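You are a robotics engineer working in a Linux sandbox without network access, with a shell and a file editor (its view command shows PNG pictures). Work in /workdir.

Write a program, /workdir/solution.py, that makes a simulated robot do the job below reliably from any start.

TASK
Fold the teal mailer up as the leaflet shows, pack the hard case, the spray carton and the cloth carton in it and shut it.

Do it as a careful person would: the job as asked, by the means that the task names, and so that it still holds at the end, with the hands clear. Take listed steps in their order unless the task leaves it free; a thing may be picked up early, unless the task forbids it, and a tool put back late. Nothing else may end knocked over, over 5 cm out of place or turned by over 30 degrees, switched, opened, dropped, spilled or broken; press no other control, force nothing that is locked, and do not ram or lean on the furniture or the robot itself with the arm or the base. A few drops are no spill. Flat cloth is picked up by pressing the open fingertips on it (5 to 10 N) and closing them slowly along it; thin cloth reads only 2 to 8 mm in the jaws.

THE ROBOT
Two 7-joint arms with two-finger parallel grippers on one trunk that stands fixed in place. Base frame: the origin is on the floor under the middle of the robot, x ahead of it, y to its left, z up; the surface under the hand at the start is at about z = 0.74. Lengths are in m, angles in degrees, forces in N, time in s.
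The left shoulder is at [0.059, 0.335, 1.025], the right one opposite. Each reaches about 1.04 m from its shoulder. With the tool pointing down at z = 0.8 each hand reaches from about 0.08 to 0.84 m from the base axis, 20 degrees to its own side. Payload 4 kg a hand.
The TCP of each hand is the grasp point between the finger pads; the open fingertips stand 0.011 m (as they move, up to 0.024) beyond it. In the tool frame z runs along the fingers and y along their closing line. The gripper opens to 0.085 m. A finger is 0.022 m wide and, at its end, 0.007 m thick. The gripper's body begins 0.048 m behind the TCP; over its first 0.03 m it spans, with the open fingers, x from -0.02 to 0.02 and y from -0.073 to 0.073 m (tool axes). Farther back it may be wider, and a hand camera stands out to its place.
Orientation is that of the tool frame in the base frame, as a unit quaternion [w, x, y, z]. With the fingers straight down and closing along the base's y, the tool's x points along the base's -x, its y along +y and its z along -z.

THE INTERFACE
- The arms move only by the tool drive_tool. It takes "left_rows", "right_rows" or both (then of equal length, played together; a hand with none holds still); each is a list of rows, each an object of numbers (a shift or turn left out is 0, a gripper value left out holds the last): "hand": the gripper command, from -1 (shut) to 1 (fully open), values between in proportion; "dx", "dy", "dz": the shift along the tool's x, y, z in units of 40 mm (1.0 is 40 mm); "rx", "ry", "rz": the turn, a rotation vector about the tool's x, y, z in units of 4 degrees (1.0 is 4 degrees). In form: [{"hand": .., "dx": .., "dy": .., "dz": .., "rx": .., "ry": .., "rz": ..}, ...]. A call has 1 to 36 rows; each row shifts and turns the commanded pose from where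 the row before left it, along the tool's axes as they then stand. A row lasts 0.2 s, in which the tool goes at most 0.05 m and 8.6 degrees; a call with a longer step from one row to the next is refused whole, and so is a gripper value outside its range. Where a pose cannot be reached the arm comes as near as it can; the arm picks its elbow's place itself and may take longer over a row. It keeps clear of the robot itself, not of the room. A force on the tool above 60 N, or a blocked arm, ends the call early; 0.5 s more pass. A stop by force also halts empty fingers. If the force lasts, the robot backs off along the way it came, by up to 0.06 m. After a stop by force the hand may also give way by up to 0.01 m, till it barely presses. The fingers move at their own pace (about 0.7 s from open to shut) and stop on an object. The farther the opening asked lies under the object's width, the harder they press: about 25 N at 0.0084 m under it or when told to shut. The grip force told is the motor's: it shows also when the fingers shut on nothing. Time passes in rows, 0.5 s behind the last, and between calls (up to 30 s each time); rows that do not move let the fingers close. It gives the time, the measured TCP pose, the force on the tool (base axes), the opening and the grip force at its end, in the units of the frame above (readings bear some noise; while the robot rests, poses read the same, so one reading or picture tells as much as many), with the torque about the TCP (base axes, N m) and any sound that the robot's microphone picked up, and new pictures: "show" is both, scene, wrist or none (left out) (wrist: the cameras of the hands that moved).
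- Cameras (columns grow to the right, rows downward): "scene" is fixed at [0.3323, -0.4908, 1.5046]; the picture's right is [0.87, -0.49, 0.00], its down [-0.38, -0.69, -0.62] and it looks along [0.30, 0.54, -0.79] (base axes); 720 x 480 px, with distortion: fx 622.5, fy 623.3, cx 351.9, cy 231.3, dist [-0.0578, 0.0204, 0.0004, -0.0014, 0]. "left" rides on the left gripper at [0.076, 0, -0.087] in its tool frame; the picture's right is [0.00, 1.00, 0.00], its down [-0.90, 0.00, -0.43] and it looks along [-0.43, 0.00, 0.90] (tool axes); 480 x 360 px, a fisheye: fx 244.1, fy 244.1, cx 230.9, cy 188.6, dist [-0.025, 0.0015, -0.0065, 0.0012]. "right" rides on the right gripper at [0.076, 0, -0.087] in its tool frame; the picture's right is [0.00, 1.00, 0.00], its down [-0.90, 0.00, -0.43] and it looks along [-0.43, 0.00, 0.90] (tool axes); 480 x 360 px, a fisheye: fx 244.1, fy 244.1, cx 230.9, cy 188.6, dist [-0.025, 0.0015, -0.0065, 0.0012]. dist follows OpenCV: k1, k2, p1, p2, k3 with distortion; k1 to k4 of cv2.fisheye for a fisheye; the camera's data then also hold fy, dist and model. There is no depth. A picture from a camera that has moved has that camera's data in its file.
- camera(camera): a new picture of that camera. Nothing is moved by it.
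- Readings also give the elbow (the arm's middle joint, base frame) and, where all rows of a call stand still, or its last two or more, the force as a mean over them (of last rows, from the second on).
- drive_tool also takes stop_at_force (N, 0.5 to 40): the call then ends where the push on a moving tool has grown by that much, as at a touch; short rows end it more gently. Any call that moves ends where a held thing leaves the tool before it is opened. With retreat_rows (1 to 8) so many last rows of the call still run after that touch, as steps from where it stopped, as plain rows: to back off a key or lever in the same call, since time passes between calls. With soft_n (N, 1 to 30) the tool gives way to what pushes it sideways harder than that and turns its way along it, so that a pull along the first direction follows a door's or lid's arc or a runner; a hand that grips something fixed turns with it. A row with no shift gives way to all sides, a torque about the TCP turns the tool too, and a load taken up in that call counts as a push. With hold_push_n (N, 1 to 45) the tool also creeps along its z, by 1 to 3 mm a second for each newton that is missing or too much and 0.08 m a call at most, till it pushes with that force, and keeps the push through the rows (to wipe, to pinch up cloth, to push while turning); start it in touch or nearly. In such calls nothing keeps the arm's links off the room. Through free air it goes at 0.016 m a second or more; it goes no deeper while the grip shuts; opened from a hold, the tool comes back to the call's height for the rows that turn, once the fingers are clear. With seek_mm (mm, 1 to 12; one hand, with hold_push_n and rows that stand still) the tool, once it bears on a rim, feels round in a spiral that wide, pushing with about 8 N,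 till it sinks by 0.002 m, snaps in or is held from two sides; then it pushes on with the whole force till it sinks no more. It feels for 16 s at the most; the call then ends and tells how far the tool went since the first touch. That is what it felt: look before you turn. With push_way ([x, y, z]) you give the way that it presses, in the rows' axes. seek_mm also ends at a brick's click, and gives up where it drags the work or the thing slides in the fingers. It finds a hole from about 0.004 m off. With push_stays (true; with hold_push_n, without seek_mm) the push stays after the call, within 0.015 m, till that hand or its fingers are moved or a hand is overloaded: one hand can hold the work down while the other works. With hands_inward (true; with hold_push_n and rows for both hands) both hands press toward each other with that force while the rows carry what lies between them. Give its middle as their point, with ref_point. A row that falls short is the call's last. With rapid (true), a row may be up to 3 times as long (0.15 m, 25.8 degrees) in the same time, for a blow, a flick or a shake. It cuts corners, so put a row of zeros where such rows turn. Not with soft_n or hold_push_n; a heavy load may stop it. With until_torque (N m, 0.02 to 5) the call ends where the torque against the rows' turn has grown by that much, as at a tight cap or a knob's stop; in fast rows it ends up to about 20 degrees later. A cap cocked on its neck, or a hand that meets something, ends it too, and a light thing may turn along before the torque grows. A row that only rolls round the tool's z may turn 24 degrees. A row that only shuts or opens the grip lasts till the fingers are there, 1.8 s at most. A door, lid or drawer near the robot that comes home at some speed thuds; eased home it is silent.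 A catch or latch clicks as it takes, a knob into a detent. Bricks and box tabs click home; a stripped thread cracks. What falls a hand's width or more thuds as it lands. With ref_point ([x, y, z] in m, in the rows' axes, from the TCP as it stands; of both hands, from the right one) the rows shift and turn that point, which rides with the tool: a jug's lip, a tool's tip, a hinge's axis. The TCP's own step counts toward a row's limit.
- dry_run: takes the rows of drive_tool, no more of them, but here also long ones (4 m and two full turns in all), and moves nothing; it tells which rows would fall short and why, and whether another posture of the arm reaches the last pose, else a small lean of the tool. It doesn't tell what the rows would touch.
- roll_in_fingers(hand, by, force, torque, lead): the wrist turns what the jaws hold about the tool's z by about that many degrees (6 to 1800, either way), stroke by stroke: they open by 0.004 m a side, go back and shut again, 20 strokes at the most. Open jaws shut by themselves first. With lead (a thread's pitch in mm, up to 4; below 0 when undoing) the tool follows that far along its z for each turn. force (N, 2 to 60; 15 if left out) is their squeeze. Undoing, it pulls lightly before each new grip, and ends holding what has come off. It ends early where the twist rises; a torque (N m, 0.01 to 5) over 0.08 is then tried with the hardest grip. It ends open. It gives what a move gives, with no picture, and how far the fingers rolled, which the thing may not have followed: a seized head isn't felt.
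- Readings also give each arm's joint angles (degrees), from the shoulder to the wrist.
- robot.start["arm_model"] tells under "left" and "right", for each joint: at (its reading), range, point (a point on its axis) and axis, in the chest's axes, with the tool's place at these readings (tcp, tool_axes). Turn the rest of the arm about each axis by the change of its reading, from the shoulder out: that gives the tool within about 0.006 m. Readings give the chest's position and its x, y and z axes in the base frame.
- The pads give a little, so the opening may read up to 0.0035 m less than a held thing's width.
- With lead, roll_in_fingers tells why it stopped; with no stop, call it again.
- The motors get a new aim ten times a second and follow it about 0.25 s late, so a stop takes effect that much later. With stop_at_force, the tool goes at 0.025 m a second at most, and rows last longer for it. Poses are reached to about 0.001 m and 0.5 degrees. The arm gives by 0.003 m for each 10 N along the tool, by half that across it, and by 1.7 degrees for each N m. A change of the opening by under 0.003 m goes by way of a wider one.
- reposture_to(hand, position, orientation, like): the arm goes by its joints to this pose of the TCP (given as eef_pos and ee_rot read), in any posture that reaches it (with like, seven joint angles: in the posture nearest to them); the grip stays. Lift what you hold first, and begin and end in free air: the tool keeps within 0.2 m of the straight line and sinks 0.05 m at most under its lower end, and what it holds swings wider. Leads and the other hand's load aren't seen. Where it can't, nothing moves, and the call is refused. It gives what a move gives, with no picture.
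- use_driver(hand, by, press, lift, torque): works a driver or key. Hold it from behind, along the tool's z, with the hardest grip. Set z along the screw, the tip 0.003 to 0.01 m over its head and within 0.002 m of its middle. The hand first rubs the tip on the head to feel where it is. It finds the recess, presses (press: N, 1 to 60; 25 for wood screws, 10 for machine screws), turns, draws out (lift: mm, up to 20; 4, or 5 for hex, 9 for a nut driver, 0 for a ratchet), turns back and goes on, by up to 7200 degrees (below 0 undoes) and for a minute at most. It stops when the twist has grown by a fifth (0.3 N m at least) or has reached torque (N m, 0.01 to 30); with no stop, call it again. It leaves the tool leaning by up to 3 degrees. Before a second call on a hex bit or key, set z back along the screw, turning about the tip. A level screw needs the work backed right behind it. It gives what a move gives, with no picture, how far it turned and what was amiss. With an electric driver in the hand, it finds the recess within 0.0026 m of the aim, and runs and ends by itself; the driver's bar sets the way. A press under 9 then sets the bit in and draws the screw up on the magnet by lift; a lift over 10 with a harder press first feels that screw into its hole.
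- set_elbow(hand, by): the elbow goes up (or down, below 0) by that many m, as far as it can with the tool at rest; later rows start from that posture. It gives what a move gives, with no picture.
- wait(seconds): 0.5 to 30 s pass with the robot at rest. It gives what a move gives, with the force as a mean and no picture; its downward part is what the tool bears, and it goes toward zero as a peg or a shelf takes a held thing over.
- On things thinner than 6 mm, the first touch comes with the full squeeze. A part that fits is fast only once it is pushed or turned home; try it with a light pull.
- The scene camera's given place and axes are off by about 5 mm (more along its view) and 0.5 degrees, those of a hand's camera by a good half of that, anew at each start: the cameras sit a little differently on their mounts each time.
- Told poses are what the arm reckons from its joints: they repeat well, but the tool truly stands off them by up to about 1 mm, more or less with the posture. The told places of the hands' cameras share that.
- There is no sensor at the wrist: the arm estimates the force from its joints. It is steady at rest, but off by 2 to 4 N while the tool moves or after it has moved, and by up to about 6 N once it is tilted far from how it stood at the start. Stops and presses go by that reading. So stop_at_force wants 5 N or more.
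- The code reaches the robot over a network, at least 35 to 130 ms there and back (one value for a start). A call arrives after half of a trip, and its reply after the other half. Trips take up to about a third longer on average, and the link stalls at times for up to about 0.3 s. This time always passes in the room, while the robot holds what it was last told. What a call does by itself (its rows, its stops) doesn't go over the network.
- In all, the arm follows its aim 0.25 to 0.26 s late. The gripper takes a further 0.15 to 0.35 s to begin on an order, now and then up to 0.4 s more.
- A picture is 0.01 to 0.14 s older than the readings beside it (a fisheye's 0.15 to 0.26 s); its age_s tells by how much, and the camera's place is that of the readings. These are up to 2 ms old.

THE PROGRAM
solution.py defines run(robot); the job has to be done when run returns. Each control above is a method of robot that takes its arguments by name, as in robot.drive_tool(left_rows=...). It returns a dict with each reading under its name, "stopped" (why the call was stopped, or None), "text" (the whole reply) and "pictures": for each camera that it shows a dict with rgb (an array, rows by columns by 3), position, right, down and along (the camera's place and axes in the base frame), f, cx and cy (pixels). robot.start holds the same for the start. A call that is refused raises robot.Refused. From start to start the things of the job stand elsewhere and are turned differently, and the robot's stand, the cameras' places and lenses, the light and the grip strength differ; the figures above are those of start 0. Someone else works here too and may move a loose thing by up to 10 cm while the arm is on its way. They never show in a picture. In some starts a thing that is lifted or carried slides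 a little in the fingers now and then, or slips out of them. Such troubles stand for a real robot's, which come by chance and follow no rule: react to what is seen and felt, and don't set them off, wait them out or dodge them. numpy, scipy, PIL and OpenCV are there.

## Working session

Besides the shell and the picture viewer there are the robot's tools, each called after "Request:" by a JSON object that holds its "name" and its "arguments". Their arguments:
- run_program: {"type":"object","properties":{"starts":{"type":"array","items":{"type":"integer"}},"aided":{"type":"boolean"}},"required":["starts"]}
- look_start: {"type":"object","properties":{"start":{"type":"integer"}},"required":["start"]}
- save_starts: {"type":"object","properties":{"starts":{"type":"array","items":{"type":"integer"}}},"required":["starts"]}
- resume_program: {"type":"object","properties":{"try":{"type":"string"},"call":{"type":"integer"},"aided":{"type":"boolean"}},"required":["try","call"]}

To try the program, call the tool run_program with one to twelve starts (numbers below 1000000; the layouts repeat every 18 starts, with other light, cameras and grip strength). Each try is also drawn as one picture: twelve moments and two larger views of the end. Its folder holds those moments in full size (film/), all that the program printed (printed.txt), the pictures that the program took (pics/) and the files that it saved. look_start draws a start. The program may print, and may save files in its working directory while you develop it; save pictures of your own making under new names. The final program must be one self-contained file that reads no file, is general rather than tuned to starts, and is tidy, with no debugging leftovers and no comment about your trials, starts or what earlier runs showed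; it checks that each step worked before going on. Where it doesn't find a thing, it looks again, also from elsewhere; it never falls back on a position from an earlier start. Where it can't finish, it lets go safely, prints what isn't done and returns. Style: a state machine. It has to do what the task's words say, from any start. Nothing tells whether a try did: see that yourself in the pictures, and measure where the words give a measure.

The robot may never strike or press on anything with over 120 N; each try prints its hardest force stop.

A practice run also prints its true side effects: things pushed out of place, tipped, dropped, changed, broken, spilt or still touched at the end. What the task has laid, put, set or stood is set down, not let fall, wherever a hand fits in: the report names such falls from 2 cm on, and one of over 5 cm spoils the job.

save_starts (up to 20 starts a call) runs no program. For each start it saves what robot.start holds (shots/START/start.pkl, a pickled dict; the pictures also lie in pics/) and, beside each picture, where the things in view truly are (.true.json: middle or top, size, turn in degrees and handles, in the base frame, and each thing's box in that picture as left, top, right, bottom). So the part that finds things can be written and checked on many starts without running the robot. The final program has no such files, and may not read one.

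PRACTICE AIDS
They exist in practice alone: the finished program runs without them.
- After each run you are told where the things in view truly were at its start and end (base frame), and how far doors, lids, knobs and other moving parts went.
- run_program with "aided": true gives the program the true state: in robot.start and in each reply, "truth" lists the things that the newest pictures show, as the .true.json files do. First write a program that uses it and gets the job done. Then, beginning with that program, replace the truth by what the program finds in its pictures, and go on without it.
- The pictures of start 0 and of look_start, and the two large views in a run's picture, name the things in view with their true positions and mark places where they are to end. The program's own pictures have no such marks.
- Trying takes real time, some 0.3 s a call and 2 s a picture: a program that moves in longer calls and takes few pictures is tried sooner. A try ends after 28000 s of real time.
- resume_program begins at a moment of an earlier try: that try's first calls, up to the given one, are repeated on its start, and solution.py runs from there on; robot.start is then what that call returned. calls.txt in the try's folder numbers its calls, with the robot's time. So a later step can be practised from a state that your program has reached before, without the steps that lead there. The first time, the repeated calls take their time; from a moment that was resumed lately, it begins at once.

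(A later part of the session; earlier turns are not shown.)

View /tmp/m.png

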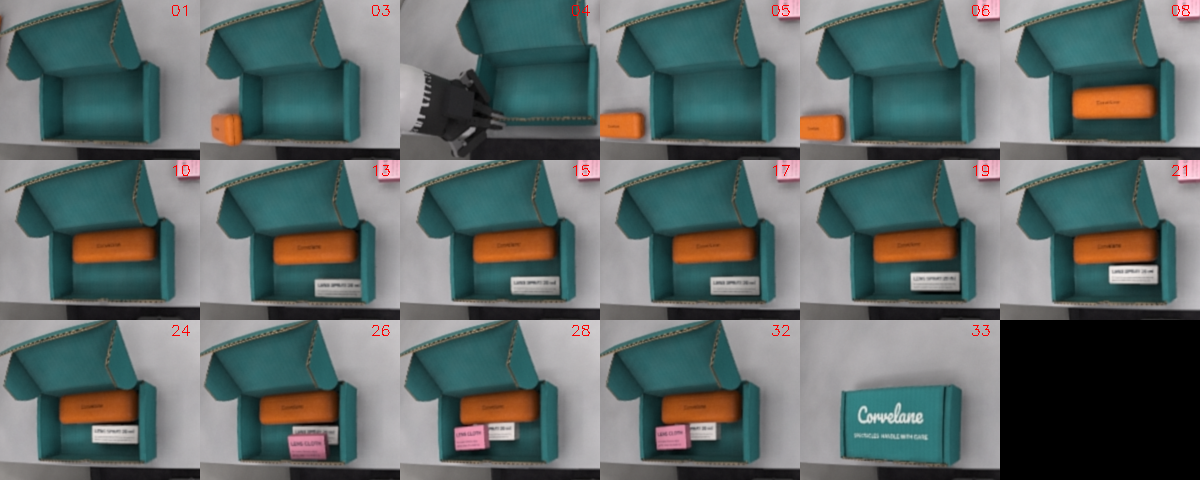

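```bash
cd /workdir && cat dev/all.sh && cat build.py && wc -l src/*.py && python3 build.py help && (time OMP_NUM_THREADS=1 sh dev/all.sh) 2>&1 | tail -60
```

```text
export OMP_NUM_THREADS=1 OPENBLAS_NUM_THREADS=1
python3 dev/dry.py 0 1 2 3 4 5 6 7 8 $* > /tmp/a & python3 dev/dry.py 9 10 11 12 13 14 15 16 17 $* > /tmp/b; wait; cat /tmp/a /tmp/b | sed "s/set_back:leaf 11;//; s/change_posture:hh 1;//; s/ carton//g"
"""build.py [final] [help] [first=N] [last=N] [resume=runs/X/lookNN.pkz] [x=code] -> solution.py"""
import sys,glob,pickle,zlib
src=''.join(open(f).read() for f in sorted(glob.glob('/workdir/src/p*.py')))
o=dict((a.split('=',1)+[1])[:2] for a in sys.argv[1:])
if 'final' in o:
    src=''.join(l for l in src.splitlines(True) if not l.rstrip().endswith('#D')).replace("cost, posture = self.plan(hand, aim, *later)","_, posture = self.plan(hand, aim, *later)")
else:
    R=None
    if 'resume' in o:
        d=pickle.loads(zlib.decompress(open(o['resume'],'rb').read())); T=d['truth']; sh={k:float(v) for k,v in d['prior'].items()}
        sh.update({n:t['now'] for n,t in T.items() if 'now' in t and n in sh})
        R=(*map(float,d['room']),d['holder'],{h:m.tolist() for h,m in d['mounts'].items()},sh,{n:(1000*t['centre'][0],1000*t['centre'][1],t['yaw']) for n,t in T.items() if n.endswith(('case','carton'))})
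    src+=open('/workdir/dev/harness.py').read()+'LOUD=%r;'%('loud' in o)+'PATIENCE=%s;'%o.get('tries',2)+'HELP=%r;FIRST=%d;LAST=%d;RESUME=%r;EXTRA=%r\n'%('help' in o,int(o.get('first',0)),int(o.get('last',99)),R,[o['x']] if 'x' in o else [])
open(o.get('out','/workdir/solution.py'),'w').write(src)
  325 src/p0_core.py
  105 src/p1_model.py
  247 src/p2_sight.py
  697 src/p3_moves.py
  267 src/p4_states.py
 1641 total
0 300 0 t949 
1 250 0 t908 
2 300 0 t895    clearance 27 ;
3 350 50 t892 
4 300 0 t899 
5 400 0 t861 
6 400 0 t844 
7 300 0 t893    clearance 22 ;
8 300 0 t935 
9 350 100 t904  pick:wall 11; snap:wall 11;
10 250 0 t904 
11 350 50 t855    clearance 27 ;
12 400 0 t844 
13 300 0 t922    clearance 27 ;
14 350 50 t883 
15 400 0 t849 
16 300 0 t960 
17 350 50 t932 

real	1m38.030s
user	3m13.150s
sys	0m0.323s
```

```bash
cd /workdir && (time OMP_NUM_THREADS=1 sh dev/all.sh m) 2>&1 | tail -30; python3 build.py final && awk 'length>120' solution.py | wc -l; grep -n '#D' solution.py; python3 -m py_compile solution.py && wc solution.py && cp solution.py dev/final_081.py && rm -rf dev/src_081 && cp -r src dev/src_081
```

```text
0 300 0 t964    clearance 24 ;
1 250 0 t928 
2 300 0 t958    clearance 27 ;   clearance 0 ; Not clot [ 604. -152.    0.] ;   clearance 17 ;
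3 350 50 t957    clearance 0 ; Not spra [ 617. -122.   90.] ;   clearance 28 ;
4 300 0 t959    clearance 0 ; Not spra [ 608. -180.   90.] ;
5 400 0 t935   clearance 0 ; Not clot [ 611. -163.    0.] ;   clearance 27 ;
6 400 0 t929   clearance 7 ; Not clot [ 671. -133. -158.] ;   clearance 21 ;
7 300 0 t958    clearance 22 ;   clearance 0 ; Not clot [ 614. -141.    0.] ;
8 300 0 t996    clearance 0 ; Not clot [ 607. -170.    0.] ;
9 350 100 t931  pick:wall 11; snap:wall 11; change_posture:wall 11;   clearance 19 ;   clearance 14 ;
10 250 0 t919 
11 350 50 t927    clearance 28 ;   clearance 27 ;   clearance 0 ; Not clot [646. -95. 101.] ;
12 400 0 t865   clearance 15 ;
13 300 0 t984    clearance 27 ;   clearance 0 ; Not clot [ 604. -152.    0.] ;   clearance 17 ;
14 350 50 t960    clearance 0 ; Not clot [ 617. -122.    0.] ;
15 400 0 t864 
16 300 0 t1021    clearance 0 ; Not clot [ 607. -170.    0.] ;
17 350 50 t993  Not spra [ 455. -292.   90.] ; Not clot [ 460. -198.    0.] ; Trouble while packing the spray: the cloth cannot be set ;   clearance 26 ;

real	1m48.474s
user	3m35.173s
sys	0m0.291s
0
 1606 10277 83191 solution.py
```

```bash
cd /workdir && python3 build.py final out=/tmp/fin.py && sed -n 1,430p /tmp/fin.py
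```

```text
"""Folds the teal mailer, packs the three things in it and shuts it.

Lengths are in mm and angles in degrees. The mailer's own frame has its origin on the table under the
middle of the floor panel: u runs to the right, v toward the lid and w up.
"""
import re
from collections import Counter, namedtuple
from functools import partial

import cv2
import numpy as np
from scipy import ndimage
from scipy.spatial.distance import cdist
from scipy.spatial.transform import Rotation

HANDS = ("left", "right")
SIDE = {"left": -1, "right": 1}
OTHER = {"left": "right", "right": "left"}
EX, EY, EZ = np.eye(3)
TABLE = 740.0
FAST, BRISK, SLOW, CREEP = 45.0, 25.0, 12.0, 5.0  # mm a row


class Setback(Exception):
    """A step did not go as it should."""


# ---------------------------------------------------------------- geometry

def unit(v):
    v = np.asarray(v, float)
    return v / np.linalg.norm(v, axis=-1, keepdims=True)


def sin(a):
    return np.sin(np.radians(a))


def cos(a):
    return np.cos(np.radians(a))


def bearing(v):
    return float(np.degrees(np.arctan2(v[1], v[0])))


def wrap(a, period=360.0):
    return (a + period / 2) % period - period / 2


def turn(axis, angle):
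    return Rotation.from_rotvec(unit(axis) * np.radians(angle)).as_matrix()


def span(a, b, step):
    """Values from a (left out) to b, at most a step apart."""
    return np.linspace(a, b, int(np.ceil(abs(b - a) / step - 1e-9)) + 1)[1:]


def attitude(camera, lean=0.0, toward=0.0):
    """Tool axes: fingers down, the camera at one bearing, then the wrist leant toward another."""
    down = turn(EZ, camera) @ np.diag([1.0, -1.0, -1.0])
    return turn([-sin(toward), cos(toward), 0], lean) @ down


def fingertip(gap):
    """How far the fingertips stand beyond the TCP at this opening."""
    return np.sqrt(57.15 ** 2 - (gap / 2 - 5.5) ** 2) - 32.9


Aim = namedtuple("Aim", "p R gap pace", defaults=(None, None, None, FAST))
PAUSE = Aim()


def spin(R, to):
    return np.degrees(Rotation.from_matrix(R.T @ to).as_rotvec())


def between(aim, end, share):
    part = Rotation.from_rotvec(share * np.radians(spin(aim.R, end.R))).as_matrix()
    return end._replace(p=aim.p + share * (end.p - aim.p), R=aim.R @ part)


def offset(aim, by, pace=FAST):
    return aim._replace(p=aim.p + by, pace=pace)


class Frame:
    """A frame on the table; with mirror = -1 its u axis and all aims in it are mirrored."""

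    def __init__(self, x, y, yaw, mirror=1):
        self.origin = np.array([x, y, TABLE])
        self.axes = turn(EZ, yaw) @ np.diag([mirror, 1.0, 1.0])
        self.mirror = mirror

    def point(self, uvw):
        return self.origin + np.asarray(uvw, float) @ self.axes.T

    def local(self, point):
        return (np.asarray(point, float) - self.origin) @ self.axes

    def aim(self, uvw, R, gap=0.0, pace=FAST, at=(0.0, 0.0)):
        """The aim that puts the point `at` (tool x, y) of the fingertips' plane on uvw."""
        tcp = np.asarray(uvw, float) - R @ [at[0], at[1], fingertip(gap)]
        return Aim(self.point(tcp), self.axes @ R @ np.diag([1.0, self.mirror, 1.0]), gap, pace)


# ---------------------------------------------------------------- arms

LIMBS = (420.7, 314.4, 309.5)
JOINT_COMFORT = np.array([140, 120, 150, 141, 160, 102, 160])
JOINT_EASE = np.array([1, 1.1, 1.45, 1, 0.87, 0.87, 1])  # how readily the arm moves each joint


def shoulder(hand):
    return np.array([60.0, -330.0 * SIDE[hand], 1025.0])


def wrist_reach(hand, aim):
    return aim.p - LIMBS[2] * aim.R[:, 2] - shoulder(hand)


def raised(hand, aim):
    """The aim, lifted if need be to clear all that stands on the table, and drawn in to stay within reach."""
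    aim = offset(aim, max(0.0, TABLE + 270 - aim.p[2]) * EZ)
    x, y, z = wrist_reach(hand, aim)
    return offset(aim, min(0.0, np.sqrt(680 ** 2 - z ** 2) - np.hypot(x, y)) * unit([x, y, 0]))


def skeleton(hand, joints):
    """Shoulder, elbow, wrist and TCP, the tool's axes and the joints' axes. Rolls count anticlockwise."""
    points, axes, link = [shoulder(hand)], [], np.eye(3)
    for i, (s, c) in enumerate(zip(sin(joints), cos(joints))):
        axes.append(link[:, 2 - i % 2])
        link = link @ ([[c, 0, s], [0, 1, 0], [-s, 0, c]] if i % 2 else [[c, -s, 0], [s, c, 0], [0, 0, 1]])
        if i % 2:
            points.append(points[-1] + LIMBS[i // 2] * link[:, 2])
    return np.array(points), link * [-1, -1, 1], np.array(axes)


def joints_for(hand, aim, swivel):
    """Joint angles that reach the aim, with the elbow swung from upright by swivel."""
    reach = wrist_reach(hand, aim)
    length, along = np.linalg.norm(reach), unit(reach)
    c = np.clip((LIMBS[0] ** 2 + length ** 2 - LIMBS[1] ** 2) / (2 * LIMBS[0] * length), -1, 0.999)
    upper = along * c + np.sqrt(1 - c * c) * turn(along, swivel) @ unit(EZ - along * along[2])
    angles, link = [], np.eye(3)
    for limb in (upper, unit(reach - LIMBS[0] * upper), aim.R[:, 2]):
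        limb = link.T @ limb
        angles += [bearing(limb), np.degrees(np.arccos(np.clip(limb[2], -1, 1)))]
        link = link @ turn(EZ, angles[-2]) @ turn(EY, angles[-1])
    if abs(angles[0]) + abs(angles[2]) > 180:
        angles[:3] = wrap(angles[0] + 180), -angles[1], wrap(angles[2] + 180)
    return np.array(angles + [bearing(-link.T @ aim.R[:, 0])])


def strains(hand, joints, points, room):
    """These are high near a joint's limit, with rolls in line, or with the elbow low, near the trunk or the wall."""
    x, y, z = points[1] * [1, -SIDE[hand], 1]
    rolls = np.abs(joints[[2, 4]]) - 90
    excess = np.r_[8 * (np.abs(joints) - JOINT_COMFORT), rolls - 10,
                   6 * (22 - np.hypot(joints[[1, 5, 1]], [*rolls / 2, joints[5]])),
                   0.1 * (1450 - z), 0.4 * (y - 350), 130 - y, 4 * (180 - np.hypot(x + 80, y)),
                   [2, 18] * (points[1, 1] + [125, 100] - room)]
    return np.maximum(excess, 0)


def awkwardness(hand, joints, aims, room, enough=np.inf):
    """The sum of the worst strains as the arm follows the aims, with these joint angles at the first."""
    worst, stretch, aims = 0.0, 0.0, [aim for aim in aims if aim.R is not None]
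    for aim in (between(a, b, share) for a, b in zip(aims, aims[1:]) for share in (0.5, 1)):
        reach = np.linalg.norm(wrist_reach(hand, aim))
        stretch = max(stretch, 20 * (255 - reach), 40 * (reach - 722))
        for _ in range(40):
            points, R, axes = skeleton(hand, joints)
            worst = np.maximum(worst, strains(hand, joints, points, room))
            if worst.sum() + stretch > enough:
                return worst.sum() + stretch
            error = np.r_[(aim.p - points[3]) / 1000, cv2.Rodrigues(aim.R @ R.T)[0].ravel()]
            size = max(np.linalg.norm(error[:3]) / 0.025, np.linalg.norm(error[3:]) / 0.1)
            if size < 0.3:
                break
            jacobian = np.c_[np.cross(axes, points[3] - points[[0, 0, 1, 1, 2, 2, 2]]) / 1000, axes].T
            eased = (jacobian * JOINT_EASE).T
            step = eased @ np.linalg.solve(jacobian @ eased + 1e-5 * np.eye(6), error / max(1, size))
            joints = joints + np.degrees(step)
    return worst.sum() + stretch


def detour(hand, joints, goal, room):
    """The elbow's strain, with the tool's swing, on the way from one posture to another."""
    way = np.linspace(joints, goal, 9)
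    points = np.array([skeleton(hand, q)[0] for q in way])
    swing = np.linalg.norm(points[:, 3] - np.linspace(points[0, 3], points[-1, 3], 9), axis=1).max()
    return max(strains(hand, q, p, room)[-4:].sum() for q, p in zip(way[2:], points[2:])) + 0.3 * max(0, swing - 100)


class Arms:
    """Turns lists of aims into rows and keeps track of the commanded poses."""

    def __init__(self, robot):
        self.robot = robot
        self.reply = robot.start
        self.heard = ""
        self.carrying = None
        self.wall = 500.0
        self.aim = {hand: self.measured(hand) for hand in HANDS}

    def measured(self, hand):
        w, *xyz = self.reply[hand + "_ee_rot"]
        return Aim(1000 * np.array(self.reply[hand + "_eef_pos"]), Rotation.from_quat([*xyz, w]).as_matrix(),
                   1000 * self.reply[hand + "_gripper_width"])

    def lag(self, hand):
        """How far the hand is held up over its aim."""
        return self.measured(hand).p[2] - self.aim[hand].p[2]

    def resync(self, hand):
        """Takes a free hand's pose for its aim, if a stop under load has left the two apart."""
        aim, pose = self.aim[hand], self.measured(hand)
        if np.linalg.norm(pose.p - aim.p) > 3.5 or np.linalg.norm(spin(aim.R, pose.R)) > 1:
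            self.aim[hand] = pose._replace(gap=aim.gap)

    def shifted(self, hand, by, gap=None, pace=FAST):
        return Aim(self.aim[hand].p + by, None, gap, pace)

    def steps(self, paths):
        """Cuts the paths, whose aims are reached together, into one set of aims for each row."""
        steps, now = [], {hand: self.aim[hand] for hand in paths}
        for i in range(max(map(len, paths.values()))):
            ends = {hand: Aim(*(old if new is None else new for old, new in zip(now[hand], path[i])))
                    if i < len(path) else now[hand] for hand, path in paths.items()}
            count = int(np.ceil(max(max(np.linalg.norm(end.p - now[hand].p) / end.pace, 1,
                                        np.linalg.norm(spin(now[hand].R, end.R)) / 8.4)
                                    for hand, end in ends.items()) - 1e-6))
            steps += [{hand: between(now[hand], end, (k + 1) / count) for hand, end in ends.items()}
                      for k in range(count)]
            now = ends
        return steps

    def rows(self, hand, aims):
        rows = []
        for last, aim in zip([self.aim[hand]] + aims, aims):
            values = np.r_[(aim.p - last.p) @ last.R / 40, spin(last.R, aim.R) / 4]
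            rows.append(dict(zip(("dx", "dy", "dz", "rx", "ry", "rz"), values.round(7).tolist())))
            if aim.gap != last.gap:
                rows[-1]["hand"] = float(np.clip(aim.gap / 42.5 - 1, -1, 1))
        return rows

    def move(self, paths, **options):
        """Drives the hands through their aims. Returns False if an asked-for touch ended the move."""
        steps = self.steps(paths)
        while steps:
            batch, before = steps[:36], dict(self.aim)
            self.reply = self.robot.drive_tool(
                **{hand + "_rows": self.rows(hand, [step[hand] for step in batch]) for hand in batch[0]}, **options)
            self.heard += self.reply["text"]
            stop = self.reply["stopped"] or "".join(re.findall(r".*out of reach.*", self.reply["text"]))
            if not stop:
                self.aim.update(batch[-1])
                steps = steps[36:]
                continue
            self.aim = {hand: self.measured(hand)._replace(**{} if hand in paths else {"gap": before[hand].gap})
                        for hand in HANDS}
            row = re.search(r"row (\d+)", stop)
            if "left the tool" in stop and row and not self.carrying:
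                # Springy card that gives way between the fingers reads like a thing that has left them.
                rest = [{**before, **step} for step in steps[int(row.group(1)) - 1:]]
                steps = self.steps({hand: [step[hand] for step in rest] for hand in HANDS})
            elif "stop_at_force" in options and "left the tool" not in stop:
                return False
            else:
                raise Setback(stop)
        return True

    def go(self, hand, *aims, **options):
        return self.move({hand: aims}, **options)

    def wait(self, seconds):
        self.reply = self.robot.wait(seconds=seconds)
        self.heard += self.reply["text"]

    def plan(self, hand, aim, *later):
        """The strain of following these aims, and the joint angles to change to first, if that lessens it."""
        signs = np.array([SIDE[hand], 1, -SIDE[hand], 1, -SIDE[hand], 1, -SIDE[hand]])
        joints = signs * self.reply[hand + "_joint angles"]
        # The approach is counted by itself too, so that a strain that comes later anyway does not hide its own.
        least, best = sum(awkwardness(hand, joints, (self.aim[hand], aim, *more), self.wall, 5000)
                          for more in ((), later)) - 50, None
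        for swivel in sorted(range(-64, 65, 8), key=abs) if least > 15 else ():
            posture = joints_for(hand, raised(hand, aim), swivel)
            cost = detour(hand, joints, posture, self.wall)
            for more in ((), later):
                cost += awkwardness(hand, posture, (aim, aim, *more), self.wall, least - cost)
            if cost < least:
                least, best = cost, (signs * posture).tolist()
        return least, best

    def change_posture(self, hand, aim, posture):
        """Goes by the joints to this posture, high over the aim."""
        high = raised(hand, aim)._replace(gap=self.aim[hand].gap)
        *xyz, w = Rotation.from_matrix(aim.R).as_quat().tolist()
        self.go(hand, raised(hand, self.aim[hand]))
        try:
            self.reply = self.robot.reposture_to(hand=hand, position=(high.p / 1000).tolist(), orientation=[w, *xyz],
                                                 like=posture)
        except self.robot.Refused:
            self.go(hand, high)
        if self.reply["stopped"]:
            self.aim = {hand: self.measured(hand) for hand in HANDS}
            raise Setback(self.reply["stopped"])
        self.aim[hand] = high

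    def repose(self, hand, aim, *later):
        """Goes to the aim through free air, checking on the way that the arm's posture suits the later aims."""
        for share in (0.5, 1, None):
            _, posture = self.plan(hand, aim, *later)
            if posture:
                self.change_posture(hand, aim, posture)
                self.go(hand, aim)
                break
            if share:
                self.go(hand, between(self.aim[hand], aim, share))


# ---------------------------------------------------------------- shapes

Panel = namedtuple("Panel", "parent hinge outward outline")


def make_panels():
    """The flat blank: each panel's parent, a point on its crease, the way it leaves it, and its outline."""
    def both(half):
        return half + [(-u, v) for u, v in reversed(half)]
    panels = {
        "floor": Panel(None, (0, 0), (0, 1), both([(103.2, -56.5), (103.2, 56.5)])),
        "front wall": Panel("floor", (0, -56.5), (0, -1),
                            both([(4, -109), (9, -113), (11, -119.2), (100, -119.2), (100, -56.5)])),
        "back wall": Panel("floor", (0, 56.5), (0, 1), both([(100, 56.5), (100, 119.5)])),
        "lid": Panel("back wall", (0, 119.5), (0, 1), both([(92.2, 119.5), (92.2, 229.1)])),
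        "tuck flap": Panel("lid", (0, 229.1), (0, 1), both([(86.3, 229.1), (86.3, 267), (79.5, 280), (66, 285.4)]))}
    for hand, s in SIDE.items():
        for name, parent, outline in (
                ("front ear", "front wall", [(100, -117), (125, -116), (151.2, -101.5), (151.2, -60), (100, -60)]),
                ("back ear", "back wall", [(100, 60), (151.2, 60), (151.2, 101.5), (125, 116), (100, 117)]),
                ("lid wing", "lid", [(92.2, 121), (106, 125.5), (120, 135.5), (135, 153), (144.7, 169),
                                     (144.7, 203), (92.2, 222)]),
                ("outer wall", "floor", [(103.2, -57.4), (166.2, -57.4), (166.2, 57.4), (103.2, 57.4)]),
                ("wall top", hand + " outer wall", [(166.2, -53.4), (173.2, -53.4), (173.2, 53.4), (166.2, 53.4)]),
                ("inner wall", hand + " wall top", [(173.2, -53.4), (233.3, -50.3), (233.3, 50.3), (173.2, 53.4)])):
            panels[hand + " " + name] = Panel(parent, (s * outline[0][0], 0), (s, 0),
                                              [(s * u, v) for u, v in outline][::s])
    return panels


def make_chart():
    """The flat blank at a pixel for each mm, with each panel's number on it and -1 beside it."""
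    chart = np.full((600, 600), -1, np.int16)
    for i, panel in enumerate(PANELS.values()):
        cv2.fillPoly(chart, [np.round(np.add(panel.outline, 300)).astype(np.int32)], i)
    return chart


def panel_at(flat):
    u, v = np.clip(np.round(flat[..., :2] + 300), 0, 599).astype(int).T
    return CHART[v, u].T


def make_rim():
    """Points round all the panels: their panel's number, their flat place and the way out of the panel."""
    rim = []
    for i, panel in enumerate(PANELS.values()):
        corners = np.c_[panel.outline, np.zeros(len(panel.outline))]
        for a, b in zip(corners, np.roll(corners, -1, 0)):
            count = int(np.linalg.norm(b - a) / 7) + 1
            rim += [(i, a + (b - a) * (k + 0.5) / count, np.cross(unit(b - a), EZ)) for k in range(count)]
    return map(np.array, zip(*rim))


PANELS = make_panels()
CHART = make_chart()
RIM_PANEL, RIM, RIM_OUT = make_rim()
RIM_CUT = panel_at(RIM + 4 * RIM_OUT) < 0
POSE = ("x", "y", "yaw")
ROUGH, NEAR = dict(zip(POSE, (20, 20, 5))), dict(zip(POSE, (6, 6, 2)))  # how far a pose may be off


def panel_places(shape):
    """The turns and shifts that take each panel's flat (u, v, 0) into the base frame.

    A shape maps x, y and yaw to the floor's pose, and each panel's name to the angle it is folded by.
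    """
    places = {None: (turn(EZ, shape["yaw"]), np.array([shape["x"], shape["y"], TABLE + 1.5]))}
    for name, panel in PANELS.items():
        R, t = places[panel.parent]
        fold = turn([panel.outward[1], -panel.outward[0], 0], shape.get(name, 0.0))
        hinge = np.array([*panel.hinge, 0.0])
        places[name] = R @ fold, t + R @ (hinge - fold @ hinge)
    return [np.array(part) for part in zip(*(places[name] for name in PANELS))]


def rim_points(places, out=0.0):
    R, t = (part[RIM_PANEL] for part in places)
    return np.einsum("nij,nj->ni", R, RIM + out * RIM_OUT) + t


def block(*ranges, count=2):
    """Points that fill a box."""
    return np.stack(np.meshgrid(*(np.linspace(*ends, count) for ends in ranges)), -1).reshape(-1, len(ranges))


def hand_parts(gap):
    """Convex parts of a hand in its tool frame: two fingers, their links, the palm, and last the wrist."""
    tip = fingertip(gap)
    finger = block((-12, 12), (gap / 2 - 1, gap / 2 + 16), (tip - 45, tip + 1))
    links = np.r_[block((-14, 14), (gap / 2 - 1, gap / 2 + 32), (tip - 55, tip - 44)),
                  block((-19, 19), (0, 66), (-70, -58))]
    return [finger, finger * [1, -1, 1], links, links * [1, -1, 1], block((-20, 20), (-38, 38), (-80, -47)),
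            block((-56, 104), (-48, 48), (-330, -78), count=4)]


# Size; whether it is gripped end to end, and how deep; where in the box its underside is let go, and is to lie.
Item = namedtuple("Item", "size lengthwise depth place rest")
ITEMS = {"hard case": Item((155, 52, 34), False, 15, (0, 3, 6), (0, 28)),
         "spray carton": Item((85, 28, 22), False, 8, (37, -21, 18), (36, -21)),
         "cloth carton": Item((66, 38, 18), True, 7, (-43, -23, 17), (-43, -22))}
CASE, SPRAY, CLOTH = ITEMS
MAILER = "mailer"
```

```bash
cd /workdir && sed -n 431,900p solution.py
```

```text
# ---------------------------------------------------------------- sight

class View:
    """A picture from a hand's camera, in colours that make the table white."""

    def __init__(self, hand, picture, poses, mount):
        self.hand, self.lens, self.mount = hand, picture, mount
        self.centre = 1000 * np.array(picture["position"])
        self.axes = np.array([picture[key] for key in ("right", "down", "along")])
        rgb = cv2.GaussianBlur(np.asarray(picture["rgb"], np.float32), (0, 0), 0.7)
        clear = np.zeros(rgb.shape[:2], np.uint8)
        cv2.circle(clear, (int(picture["cx"]), int(picture["cy"])), int(0.97 * picture["f"]), 1, -1)
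        for owner, pose in poses.items():
            for part in hand_parts(pose.gap)[:5 if owner == hand else 6]:
                points = pose.p + part @ pose.R.T
                points = points[(points - self.centre) @ self.axes[2] > 0]
                if len(points) > 2:
                    cv2.fillConvexPoly(clear, cv2.convexHull(self.pixels(points).astype(np.int32)), 0)
        self.clear = clear.astype(np.float32)
        grey = (clear > 0) & (np.ptp(rgb, axis=2) < 0.3 * rgb.max(2))
        grey &= rgb[..., 1] > 0.5 * np.percentile(rgb[grey, 1], 97)
        burnt = rgb > 246
        rosy = burnt[..., 0] & (rgb[..., 1] < 243)
        rgb /= np.median(rgb[grey], axis=0)
        # A burnt-out channel is taken to be as bright as any other; with the red alone, pink still shows in the blue.
        rgb = np.where(burnt, rgb.max(2, keepdims=True), rgb)
        r, g, b = rgb.transpose(2, 0, 1)
        r[rosy] = np.maximum(r, 3 * b - 2 * g)[rosy]
        self.light, self.chroma = g.copy(), g - r
        teal = (np.minimum(g, b) - r) / (g + 0.08)
        self.tint = {MAILER: np.clip(5 * teal - 0.7, 0, 1)}
        self.streaks = np.clip(4 * cv2.morphologyEx(teal, cv2.MORPH_BLACKHAT, np.ones((7, 7))) - 0.2, 0, 1)
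        light, share = (cv2.blur(np.float32(grey * layer), (61, 61)) + 1e-3 for layer in (g, 1))
        self.bare = np.float32((np.ptp(rgb, axis=2) < 0.13) & (g > 0.75 * light / share) & grey)
        # Closing takes the print off the things.
        r, g, b = cv2.morphologyEx(rgb, cv2.MORPH_CLOSE, np.ones((5, 5))).transpose(2, 0, 1)
        self.tint[CASE] = np.clip(6 * np.minimum(r - g, 2 * (g - b)) / (r + 0.08) - 1, 0, 1)
        self.tint[CLOTH] = np.clip(6 * (r - g - 3 * np.maximum(g - b, 0)) / (r + 0.08), 0, 1)
        white = np.minimum(r, b) * (1 - self.tint[CLOTH] ** 2)
        # The white carton stands out against its own shade; bare table between coloured or dark things is not to.
        amid_grey = cv2.erode(cv2.dilate(np.uint8(grey), np.ones((5, 5))), np.ones((9, 9)))
        self.tint[SPRAY] = np.clip(5 * (white * share / light - 0.93), np.float32(0.35) * (1 - amid_grey), 1)
        self.tint_in_box = {**self.tint, SPRAY: np.clip(2.5 * (white - 0.25), 0, 1)}
        glare = np.clip(8 * (white * share / light - 1.08), 0, 1) * cv2.dilate(self.tint[CLOTH], np.ones((29, 29)))
        self.tint[CLOTH] = np.maximum(self.tint[CLOTH], glare)

    def pixels(self, points):
        local = (points - self.centre) @ self.axes.T - self.mount[:3]
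        local = local + np.cross(local, np.radians(self.mount[3:]))
        aside = np.linalg.norm(local[..., :2], axis=-1, keepdims=True) + 1e-9
        angle = np.minimum(np.arctan2(aside, local[..., 2:]), 1.6)
        angle = angle * np.polyval([*self.lens["dist"][::-1], 1], angle ** 2)
        return local[..., :2] / aside * angle * [self.lens["f"], self.lens["fy"]] + [self.lens["cx"], self.lens["cy"]]

    def sample(self, layer, pixels):
        """The layer's values at a grid of pixels; NaN where the view is not clear."""
        pixels = pixels.astype(np.float32)
        clear = cv2.remap(self.clear, pixels, None, cv2.INTER_LINEAR)
        return np.where(clear > 0.99, cv2.remap(layer, pixels, None, cv2.INTER_LINEAR), np.nan)

    def rim(self, places, out=0.0, face=1.5):
        """The panels' rim points, on the faces that are turned to this camera."""
        points, normals = rim_points(places, out), places[0][RIM_PANEL, :, 2]
        return points + face * normals * np.sign(((self.centre - points) * normals).sum(1))[:, None]

    def silhouette(self, places):
        pixels, mask = np.round(8 * self.pixels(self.rim(places))).astype(np.int32), np.zeros_like(self.clear)
        for i in range(len(PANELS)):
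            cv2.fillPoly(mask, [pixels[RIM_PANEL == i]], 1, shift=3)
        return mask

    def sightlines(self, places):
        """Which rim points no panel hides, and at which of them the card's brown cut edge shows."""
        points, (R, t) = self.rim(places), places
        ray = self.centre - points
        start, way = (points - t[:, None]) @ R, ray @ R
        share = -start[..., 2] / (way[..., 2] + 1e-9)
        hit = panel_at(start + share[..., None] * way) == np.arange(len(R))[:, None]
        shown = ~(hit & (share > 0.015) & (share < 1)).any(0)
        facing = (np.einsum("nij,nj->ni", R[RIM_PANEL], RIM_OUT) * ray).sum(1) / (ray ** 2).sum(1)
        return shown, shown & RIM_CUT & (facing * self.lens["f"] > 0.6)

    def likeness(self, places):
        """How well the panels cover the teal seen, and their cut edges the streaks in it."""
        cut = self.pixels(self.rim(places, face=0.0))[None]
        return ((self.silhouette(places) * self.clear * (self.tint[MAILER] - 0.4)).sum()
                + 8 * np.nansum(self.sample(self.streaks, cut) * self.sightlines(places)[1]))

    def outline(self, places):
        """The rim points at which the teal should be seen to end: their numbers, pixels and outward normals."""
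        points, (shown, brown) = self.rim(places), self.sightlines(places)
        pixels = self.pixels(points)
        along = self.pixels(points + np.einsum("nij,nj->ni", places[0][RIM_PANEL], np.cross(EZ, RIM_OUT))) - pixels
        normal = unit(along[:, ::-1] * [1, -1] + 1e-9)
        normal *= np.sign(((self.pixels(self.rim(places, 1.0)) - pixels) * normal).sum(1))[:, None]
        mask = cv2.morphologyEx(self.silhouette(places), cv2.MORPH_CLOSE, np.ones((5, 5)))
        ladder = self.sample(mask, pixels[:, None] + np.array([-3, 3, 6])[:, None] * normal[:, None])
        outermost = (ladder[:, 0] > 0.9) & (ladder[:, 1:].sum(1) < 0.1)
        # Against other panels, a rim shows only by its cut edge; one just inside another would be mistaken for it.
        crowded = (cdist(pixels - 1.5 * normal, pixels[brown]) < 4) & (cdist(points, points[brown]) > 12)
        index = np.flatnonzero(shown & ~crowded.any(1) & (outermost | brown & (ladder.sum(1) > 2.9)))
        return index, pixels[index], normal[index]

    def edges(self, places, reach):
        """Seeks where the teal ends near each point of the outline. Returns their numbers, normals and found pixels."""
        index, pixels, normal = self.outline(places)
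        if not len(index):
            return index, normal, pixels
        steps = np.arange(-reach - 1, reach + 1.1, 0.5)
        grid = pixels[:, None] + steps[:, None] * normal[:, None]
        chroma, teal = self.sample(self.chroma, grid), self.sample(self.tint[MAILER], grid - 1.5 * normal[:, None])
        fall = np.nan_to_num(chroma[:, :-4] - chroma[:, 4:])
        before, peak, after = fall[:, :-2], fall[:, 1:-1], fall[:, 2:]
        shifts = steps[3:-3] + 0.25 * (before - after) / np.minimum(before + after - 2 * peak, -1e-6)
        ends = ((peak >= np.maximum(before, after)) & (teal[:, 1:-5] > 0.4)
                & (peak > 0.015 + 0.2 * chroma[:, 1:-5])
                & (self.sample(self.tint[MAILER], grid + 1.5 * normal[:, None])[:, 3:-3] < 0.7))
        shifts = np.where(ends, shifts, 1000)
        found = pixels + np.take_along_axis(shifts, np.abs(shifts).argmin(1)[:, None], 1) * normal
        clear = np.isfinite(chroma[:, np.abs(steps) < 4]).all(1)
        return index[clear], normal[clear], found[clear]


def plan_view(views, layer, xs, ys, height):
    """The views' mean of a layer on a level grid at this height over the table, and where any of them sees it."""
    grid = np.stack(np.meshgrid(xs, ys, [TABLE + height], indexing="ij"), -1)[:, :, 0]
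    values = np.array([view.sample(layer(view), view.pixels(grid)) for view in views])
    weights = np.isfinite(values) * [unit(view.centre - grid)[..., 2] ** 6 for view in views]
    total = weights.sum(0)
    return ((np.nan_to_num(values) * weights).sum(0) / (total + 1e-12)).astype(np.float32), total > 0


def find_edge(views, xs, ys, axis):
    """Where along that axis of the grid a straight edge of the table runs across it."""
    light, seen = plan_view(views, lambda view: view.light, xs, ys, 0)
    slope = ndimage.gaussian_filter1d(np.where(seen, light, np.nan), 2, axis, order=1)
    strength = np.abs(np.ma.median(np.ma.masked_invalid(slope), 1 - axis)) * (np.isfinite(slope).sum(1 - axis) > 25)
    return float((xs, ys)[axis][strength.argmax()])


def find_blank(views):
    """The flat blank's rough pose."""
    xs, ys = np.arange(-100, 1150, 6), np.arange(-650, 800, 6)
    teal, seen = plan_view(views, lambda view: view.tint[MAILER], xs, ys, 3)
    grid = np.stack(np.meshgrid(*[np.arange(-300, 301, 6)] * 2, [0], indexing="ij"), -1)[:, :, 0]
    found = []
    for yaw in range(-180, 180, 4):
        stencil = (panel_at(grid @ turn(EZ, yaw)) >= 0).astype(np.float32)
        _, score, _, (j, i) = cv2.minMaxLoc(cv2.matchTemplate((2 * teal - 1) * seen, stencil, cv2.TM_CCORR))
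        found.append((score / stencil.sum(), xs[i + 50], ys[j + 50], yaw))
    score, *pose = max(found)
    if score < 0.4:
        raise Setback("the mailer is not in sight")
    return dict(zip(POSE, map(float, pose)))


def search(views, shape, ranges):
    """Tries each of these entries of the shape over its range in turn, for the best likeness."""
    def misfit(trial):
        places = panel_places(trial)
        return -sum(view.likeness(places) for view in views)
    for key, values in ranges:
        guess = shape.get(key, 0.0)
        shape = min(({**shape, key: float(value)} for value in (guess, *values)),
                    key=lambda trial: misfit(trial) + 0.3 * abs(trial[key] - guess))
    return shape


def fit(views, shape, doubts, reaches=(20, 12, 7, 4, 3), mounts=()):
    """Refines the shape's entries named in doubts (and these camera mounts) on the edges seen.

    Returns the shape and the share of its edges that are seen where it has them.
    """
    keys, guess, mounted = list(doubts), dict(shape), np.array(mounts)
    doubt = np.array([*doubts.values(), *[3, 3, 3, 0.4, 0.4, 0.4] * len(mounts)], float)

    def places_at(change):
        shape.update({key: guess.get(key, 0.0) + by for key, by in zip(keys, change)})
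        for i, mount in enumerate(mounts):
            mount[:] = mounted[i] + change[len(keys) + 6 * i:][:6]
        return panel_places(shape)

    def misses(change):
        places = places_at(change)
        return np.concatenate([((view.pixels(view.rim(places)[index]) - found) * normal).sum(1)
                               for view, (index, normal, found) in zip(views, edges)])
    shape, change = dict(shape), np.zeros(len(doubt))
    for reach in reaches:
        edges = [view.edges(places_at(change), reach) for view in views]
        first = misses(change)
        slopes = np.array([misses(change + nudge) - first for nudge in 0.01 * np.eye(len(doubt))]).T / 0.01
        step = np.zeros(len(doubt))
        for width in reach / np.array([2, 3, 4, 5, 5]):
            weighted = slopes.T * 0.25 / (1 + ((first + slopes @ step) / width) ** 2) ** 2
            step = -np.linalg.solve(weighted @ slopes + np.diag(doubt ** -2), weighted @ first + change / doubt ** 2)
        change += step
    last = np.abs(misses(change))
    return shape, (last < 1.2).sum() / (len(last) + 10)


def find_shape(views, shape, sought, lost):
    """The mailer's shape near this one, and how well it fits. The sought folds may be anywhere in their ranges."""
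    ranges = {"back wall": shape["back wall"] + np.array([-12, 13]), **sought}
    ranges = [(name, np.arange(*ends, 3 if name == "back wall" else 5)) for name, ends in ranges.items()]
    doubts = {**NEAR, "back wall": 6, "front wall": 5, "lid": 3, "tuck flap": 2, **dict.fromkeys(sought, 8)}
    found = fit(views, search(views, shape, 2 * ranges), doubts)
    if found[1] < 0.65 or lost:
        anywhere = [(key, shape[key] + np.linspace(-far, far, 25)) for key, far in zip(POSE, (120, 120, 36))]
        found = max(found, fit(views, search(views, shape, 3 * (anywhere + ranges)), doubts), key=lambda it: it[1])
    return found


def match_item(views, name, in_box, xs, ys, yaws, border=8):
    """The best place on this grid for the thing's top face: how clearly it stands out from its border, x, y and yaw."""
    size, pitch = ITEMS[name].size, xs[1] - xs[0]
    half = int((np.hypot(*size[:2]) / 2 + border + 2) / pitch)
    wide = [axis[0] + pitch * np.arange(-half, len(axis) + half) for axis in (xs, ys)]
    tint, seen = plan_view(views, lambda view: (view.tint_in_box if in_box else view.tint)[name], *wide,
                           3 * in_box + size[2] * (0.7 if name == CASE else 1))
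    tint = tint[tuple(ndimage.distance_transform_edt(~seen, return_distances=False, return_indices=True))]
    grid = pitch * np.stack(np.meshgrid(*[np.arange(-half, half + 1)] * 2, [0], indexing="ij"), -1)[:, :, 0]
    found = []
    for yaw in yaws:
        flat = (grid @ turn(EZ, yaw))[..., :2]

        def mean(middle, extent):
            stencil = np.clip((np.divide(extent, 2) - np.abs(flat - middle)) / pitch + 0.5, 0, 1).prod(-1)
            return cv2.matchTemplate(tint, (stencil / stencil.sum()).astype(np.float32), cv2.TM_CCORR)
        sides = [mean((s * (size[0] + border) / 2, 0), (border, size[1])) for s in (-1, 1)]
        sides += [mean((0, s * (size[1] + border) / 2), (size[0], border)) for s in (-1, 1)]
        _, score, _, (j, i) = cv2.minMaxLoc((np.clip(mean(0, size[:2]) - np.array(sides), 0, None).prod(0)) ** 0.25)
        found.append((score, float(xs[i]), float(ys[j]), float(yaw)))
    return max(found)


def find_item(views, name, x_range, y_range, in_box=False):
    """The thing's x, y and yaw, if it is seen within these ranges."""
    # Seen at a slant, a coloured thing's own sides would fill a narrow border.
    score, x, y, yaw = match_item(views, name, in_box, np.arange(*x_range, 3), np.arange(*y_range, 3),
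                                  range(0, 180, 8), 8 if in_box or name == SPRAY else 18)
    if score < (0.45 if name == SPRAY else 0.32):
        return None
    near = np.arange(-7.0, 8.0)
    return np.array(match_item(views, name, in_box, x + near, y + near, yaw + np.arange(-36, 37))[1:])


# ---------------------------------------------------------------- the work place

GRID = np.stack(np.meshgrid(np.arange(150.0, 950, 5), np.arange(-600.0, 700, 5), [TABLE], indexing="ij"), -1)[:, :, 0]
OVERHANG = 42.0

# Where the hands go to look: u (toward their own sides), v, w and attitude.
OVERVIEW = (230, 0, 320, attitude(180)), (190, -30, 320, attitude(90, 15, -90))
FROM_CORNER = 170, -122, 260, attitude(90, 34, -90)
FROM_FRONT = 140, -200, 250, attitude(90, 24, -90)
FROM_ABOVE = 205, -40, 260, attitude(90, 20, -90)


def footprint(name, pose, margin=0.0):
    return (np.abs(Frame(*pose).local(GRID)) <= np.divide(ITEMS[name].size, 2) + margin).all(-1)


def distance_to(cells):
    return 5 * ndimage.distance_transform_edt(~cells)


class Bench:
    """What is known of the table, the mailer and the things, and the looks that keep it true."""

    def __init__(self, robot):
        self.arms = Arms(robot)
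        self.mounts = {hand: np.zeros(6) for hand in HANDS}
        self.shape = dict.fromkeys(PANELS, 0.0)
        self.items, self.views = {}, []
        self.edge = self.middle = self.room = self.area = self.holder = None

    @property
    def pose(self):
        return np.array([self.shape[key] for key in POSE])

    @property
    def packing_place(self):
        return np.array([max(455, self.edge + 75), min(0, self.middle - 55)])

    def frame(self, hand="right"):
        """The mailer's frame, mirrored so that u points to that hand's side."""
        return Frame(*self.pose, SIDE[hand])

    def covers(self, points):
        """Which of these points of the table lie under the mailer's floor."""
        return (np.abs(self.frame().local(points)[..., :2]) < (103, 57)).all(-1)

    def snap(self, aims):
        """Takes the hands to these aims and returns what their cameras see there."""
        arms = self.arms
        arms.move({hand: [aim, PAUSE] for hand, aim in aims.items()}, show="wrist")
        for hand in aims:
            arms.resync(hand)
        poses = {hand: arms.measured(hand) for hand in HANDS}
        return [View(hand, arms.reply["pictures"][hand], poses, self.mounts[hand]) for hand in aims]

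    def tour(self, x, y, stations):
        """What the free hands' cameras see from these stations round that spot."""
        views = []
        for *uvw, R in stations:
            aims = {hand: Frame(x, y, -90, SIDE[hand]).aim(uvw, R) for hand in HANDS if hand != self.holder}
            for hand, aim in aims.items():
                posture = self.arms.plan(hand, aim)[1]
                if posture:
                    self.arms.change_posture(hand, aim, posture)
            views += self.snap(aims)
        return views

    def overview(self, attempt):
        """Views of the whole table, from another place at each attempt."""
        shift = (0, 40, -40)[attempt % 3]
        return self.tour(500 + shift, 50 - abs(shift), OVERVIEW)

    def look(self, sought=(), lost=False):
        """Looks at the mailer with the free hands and brings its shape up to date."""
        x, y = np.clip(self.pose[:2], [450, self.middle - 120], [560, self.middle + 30])
        self.views = self.tour(x, y, [FROM_CORNER] if self.holder else [FROM_FRONT, FROM_ABOVE])
        shape, quality = find_shape(self.views, self.shape, dict(sought), lost)
        if quality < 0.4:
            raise Setback("the mailer does not look as it should")
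        self.shape = shape

    def unmoved(self, *hands):
        """Whether these hands' cameras see the mailer where it was."""
        shape, quality = fit(self.snap(dict.fromkeys(hands, PAUSE)), self.shape, NEAR)
        return quality > 0.35 and np.all(np.abs([shape[key] for key in POSE] - self.pose) < (6, 6, 3))

    def spot_items(self, views, names=ITEMS):
        """Notes where on the table, outside the mailer, these things are seen. Tells whether all of them are."""
        found = {}
        for name in names:
            pose = find_item(views, name, (self.edge, self.edge + 450), (self.middle - 500, self.middle + 440))
            if pose is not None and not self.covers((*pose[:2], TABLE)):
                found[name] = pose
        self.items.update(found)
        return len(found) == len(names)

    def packed(self, name):
        """The thing's u, v and turn in the box at the last look, if it is seen there."""
        x, y, yaw = self.pose
        pose = find_item(self.views[-2:], name, (x - 45, x + 46), (y - 78, y + 79), in_box=True)
        if pose is None:
            return None
        self.items.pop(name, None)
        return np.array([*self.frame().local((*pose[:2], TABLE))[:2], wrap(pose[2] - yaw, 180)])

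    def find_table(self, views):
        self.edge = find_edge(views, np.arange(150, 550), np.arange(-400, 450, 5), 0) + 1.5
        left_edge = find_edge(views, self.edge + np.arange(10, 450, 5), np.arange(400, 700), 1)
        self.middle, self.arms.wall = left_edge - 439, left_edge + 20

    def map_room(self, views):
        """Notes how far each spot of the table is from whatever is no part of the job."""
        x, y = GRID[..., 0], GRID[..., 1]
        bare, _ = plan_view(views, lambda view: np.maximum(view.bare, view.tint[MAILER]), x[:, 0], y[0], 0)
        free = np.any([bare > 0.5, x < self.edge + 10, *(footprint(*item, 25) for item in self.items.items())], 0)
        self.room = distance_to(ndimage.binary_opening(~free, np.ones((3, 3))) | (y > self.middle + 415))

    def route(self):
        """Poses that take the flat blank to the table's edge, turning it where there is room for that."""
        here = self.pose
        poses = [here, (self.edge + 119 - OVERHANG, self.middle, here[2] + wrap(-90 - here[2]))]
        if abs(poses[1][2] - here[2]) > 8:
            x, y = np.clip(470, self.edge + 130, self.edge + 205), self.middle - 20
            yaws = here[2], *span(here[2], poses[1][2], 4)
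            poses[1:1] = [(x + 42 * sin(yaw), y - 42 * cos(yaw), yaw) for yaw in yaws]
        return np.array(poses)

    def work_area(self):
        """The cells that the blank will sweep, those that the folding needs, and those near the open lid."""
        route, x, y = self.route(), GRID[..., 0], GRID[..., 1] - self.middle
        poses = [pose for a, b in zip(route, route[1:])
                 for pose in np.linspace(a, b, 2 + int(np.linalg.norm(b - a) / 12))]
        swept = np.any([panel_at(Frame(*pose).local(GRID)) >= 0 for pose in poses], 0)
        folding = (y < 245) & ((x < 600) & (y > -332) | (np.abs(x - 505) < 25) & (y > -375))
        lid = (np.abs(GRID[..., :2] - self.packing_place) < (115, 92)).all(-1)
        return (distance_to(swept) < 14) | folding | (distance_to(lid) < 85)

    def parking(self, hand, name):
        """The nearest place for the thing outside the work area, with room for the fingers round it."""
        yaw = 0 if ITEMS[name].lengthwise else 90
        extent = np.abs(turn(EZ, yaw) @ ITEMS[name].size)[:2] + 24
        taken = np.any([self.area, GRID[..., 0] < self.edge + 5,
                        *(footprint(other, pose, 22) for other, pose in self.items.items() if other != name)], 0)
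        reach = np.linalg.norm((GRID - shoulder(hand))[..., :2], axis=-1)
        free = GRID[~ndimage.maximum_filter(taken, (extent / 5).astype(int)) & (self.room > 62)
                    & (reach > 275) & (reach < 660) & (GRID[..., 0] < self.edge + 360)][:, :2]
        if not len(free):
            raise Setback("there is no free place for the " + name)
        return np.r_[free[np.argmin(np.linalg.norm(free - self.items[name][:2], axis=1))], yaw]

    def neighbour(self, name, lengthwise):
        """The other thing, if any, that lies where the fingers would come down to grip this one that way."""
        length, width, _ = ITEMS[name].size
        fingers = footprint(name, self.items[name], (21, 14 - width / 2, 0) if lengthwise else (14 - length / 2, 21, 0))
        return next((other for other, pose in self.items.items()
                     if other != name and (footprint(other, pose) & fingers).any()), None)


# ---------------------------------------------------------------- folding

TIP_CORNERS = np.array([(x, s * y, z) for x in (-11, 11) for s in (-1, 1) for y, z in ((7, 0), (15, -8))], float)


def on_face(frame, spot, outward, R, pace=SLOW):
    """The aim at which the shut fingers' foremost corner touches a face at that spot."""
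    corners = TIP_CORNERS @ R.T
    return frame.aim(np.asarray(spot) - corners[np.argmin(corners @ outward)], R, pace=pace)


def wall_face(end, angle, u, r):
    """A spot on the outside of the front (end -1) or back (end 1) wall, and the outward direction there."""
    outward = np.array([0, end * sin(angle), -cos(angle)])
    return np.array([u, end * (56.5 + r * cos(angle)), 1.5 + r * sin(angle)]) + 1.5 * outward, outward


def side_spot(angle, r=130.0):
    """A spot r from the floor on the outside of the side, with the outer wall at this angle."""
    return np.array([103.2, 0, 1.5]) + turn(EY, -angle) @ [r, 0, -1.5]


def lid_spot(angle, r, off=0.0):
    """A spot r from the lid's crease and `off` outside its middle plane, with the lid folded by this angle."""
    return np.array([0, 56.5 - r * sin(angle) + off * cos(angle), 64.5 + r * cos(angle) + off * sin(angle)])


def flap_spot(lid, angle, r, off=0.0):
    """The like on the tuck flap."""
    return lid_spot(lid, 109.6) + lid_spot(lid + angle, r, off) - lid_spot(0, 0)


class Folder(Bench):
    """The moves that fold the mailer."""

    def cage(self, route):
        """For each hand, the inside corner of the blank and the attitude that suit this route best."""
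        def best(hand, sign):
            options = []
            for camera in range(0, 360, 90):
                R = attitude(camera)
                corner = sign * ([153.8, 57.9, 0] + np.abs(R @ [11, 7.5, 0]))
                aims = [Frame(*pose).aim(corner, R) for pose in (*route[::6], route[-1])]
                cost, posture = self.arms.plan(hand, *aims)
                backward, overhang = np.max([(-aim.R[0, 0], self.edge - aim.p[0]) for aim in aims], axis=0)
                options.append((cost + 30 * bool(posture) + 20 * backward + max(0, overhang), corner, R))
            return min(options, key=lambda option: option[0])
        middle, pairs = (route[0, 2] + route[-1, 2]) / 2, []
        for sign in np.array([[1, 1, 0], [1, -1, 0]]):
            leftward = sin(middle + bearing(sign * [158, 69, 0]))
            if abs(leftward) > 0.38:
                grips = {hand: best(hand, -SIDE[hand] * np.sign(leftward) * sign) for hand in HANDS}
                pairs.append((sum(grip[0] for grip in grips.values()) - 400 * abs(leftward), grips))
        return {hand: grip[1:] for hand, grip in min(pairs, key=lambda pair: pair[0])[1].items()}

    def slide(self, route):
        """Cages the flat blank by two opposite inside corners and takes it through these poses.

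        Tells whether the blank still lay where the route begins.
        """
        def on_table(pose, spot, R, pace):
            # A fingertip that does not bear on the table climbs on to the card.
            aim = Frame(*pose).aim(spot, R)
            return offset(aim, np.interp(aim.p[0] - self.edge, [-2, 8], [0, -2.5]) * EZ, pace)
        paths = {}
        for hand, (corner, R) in self.cage(route).items():
```

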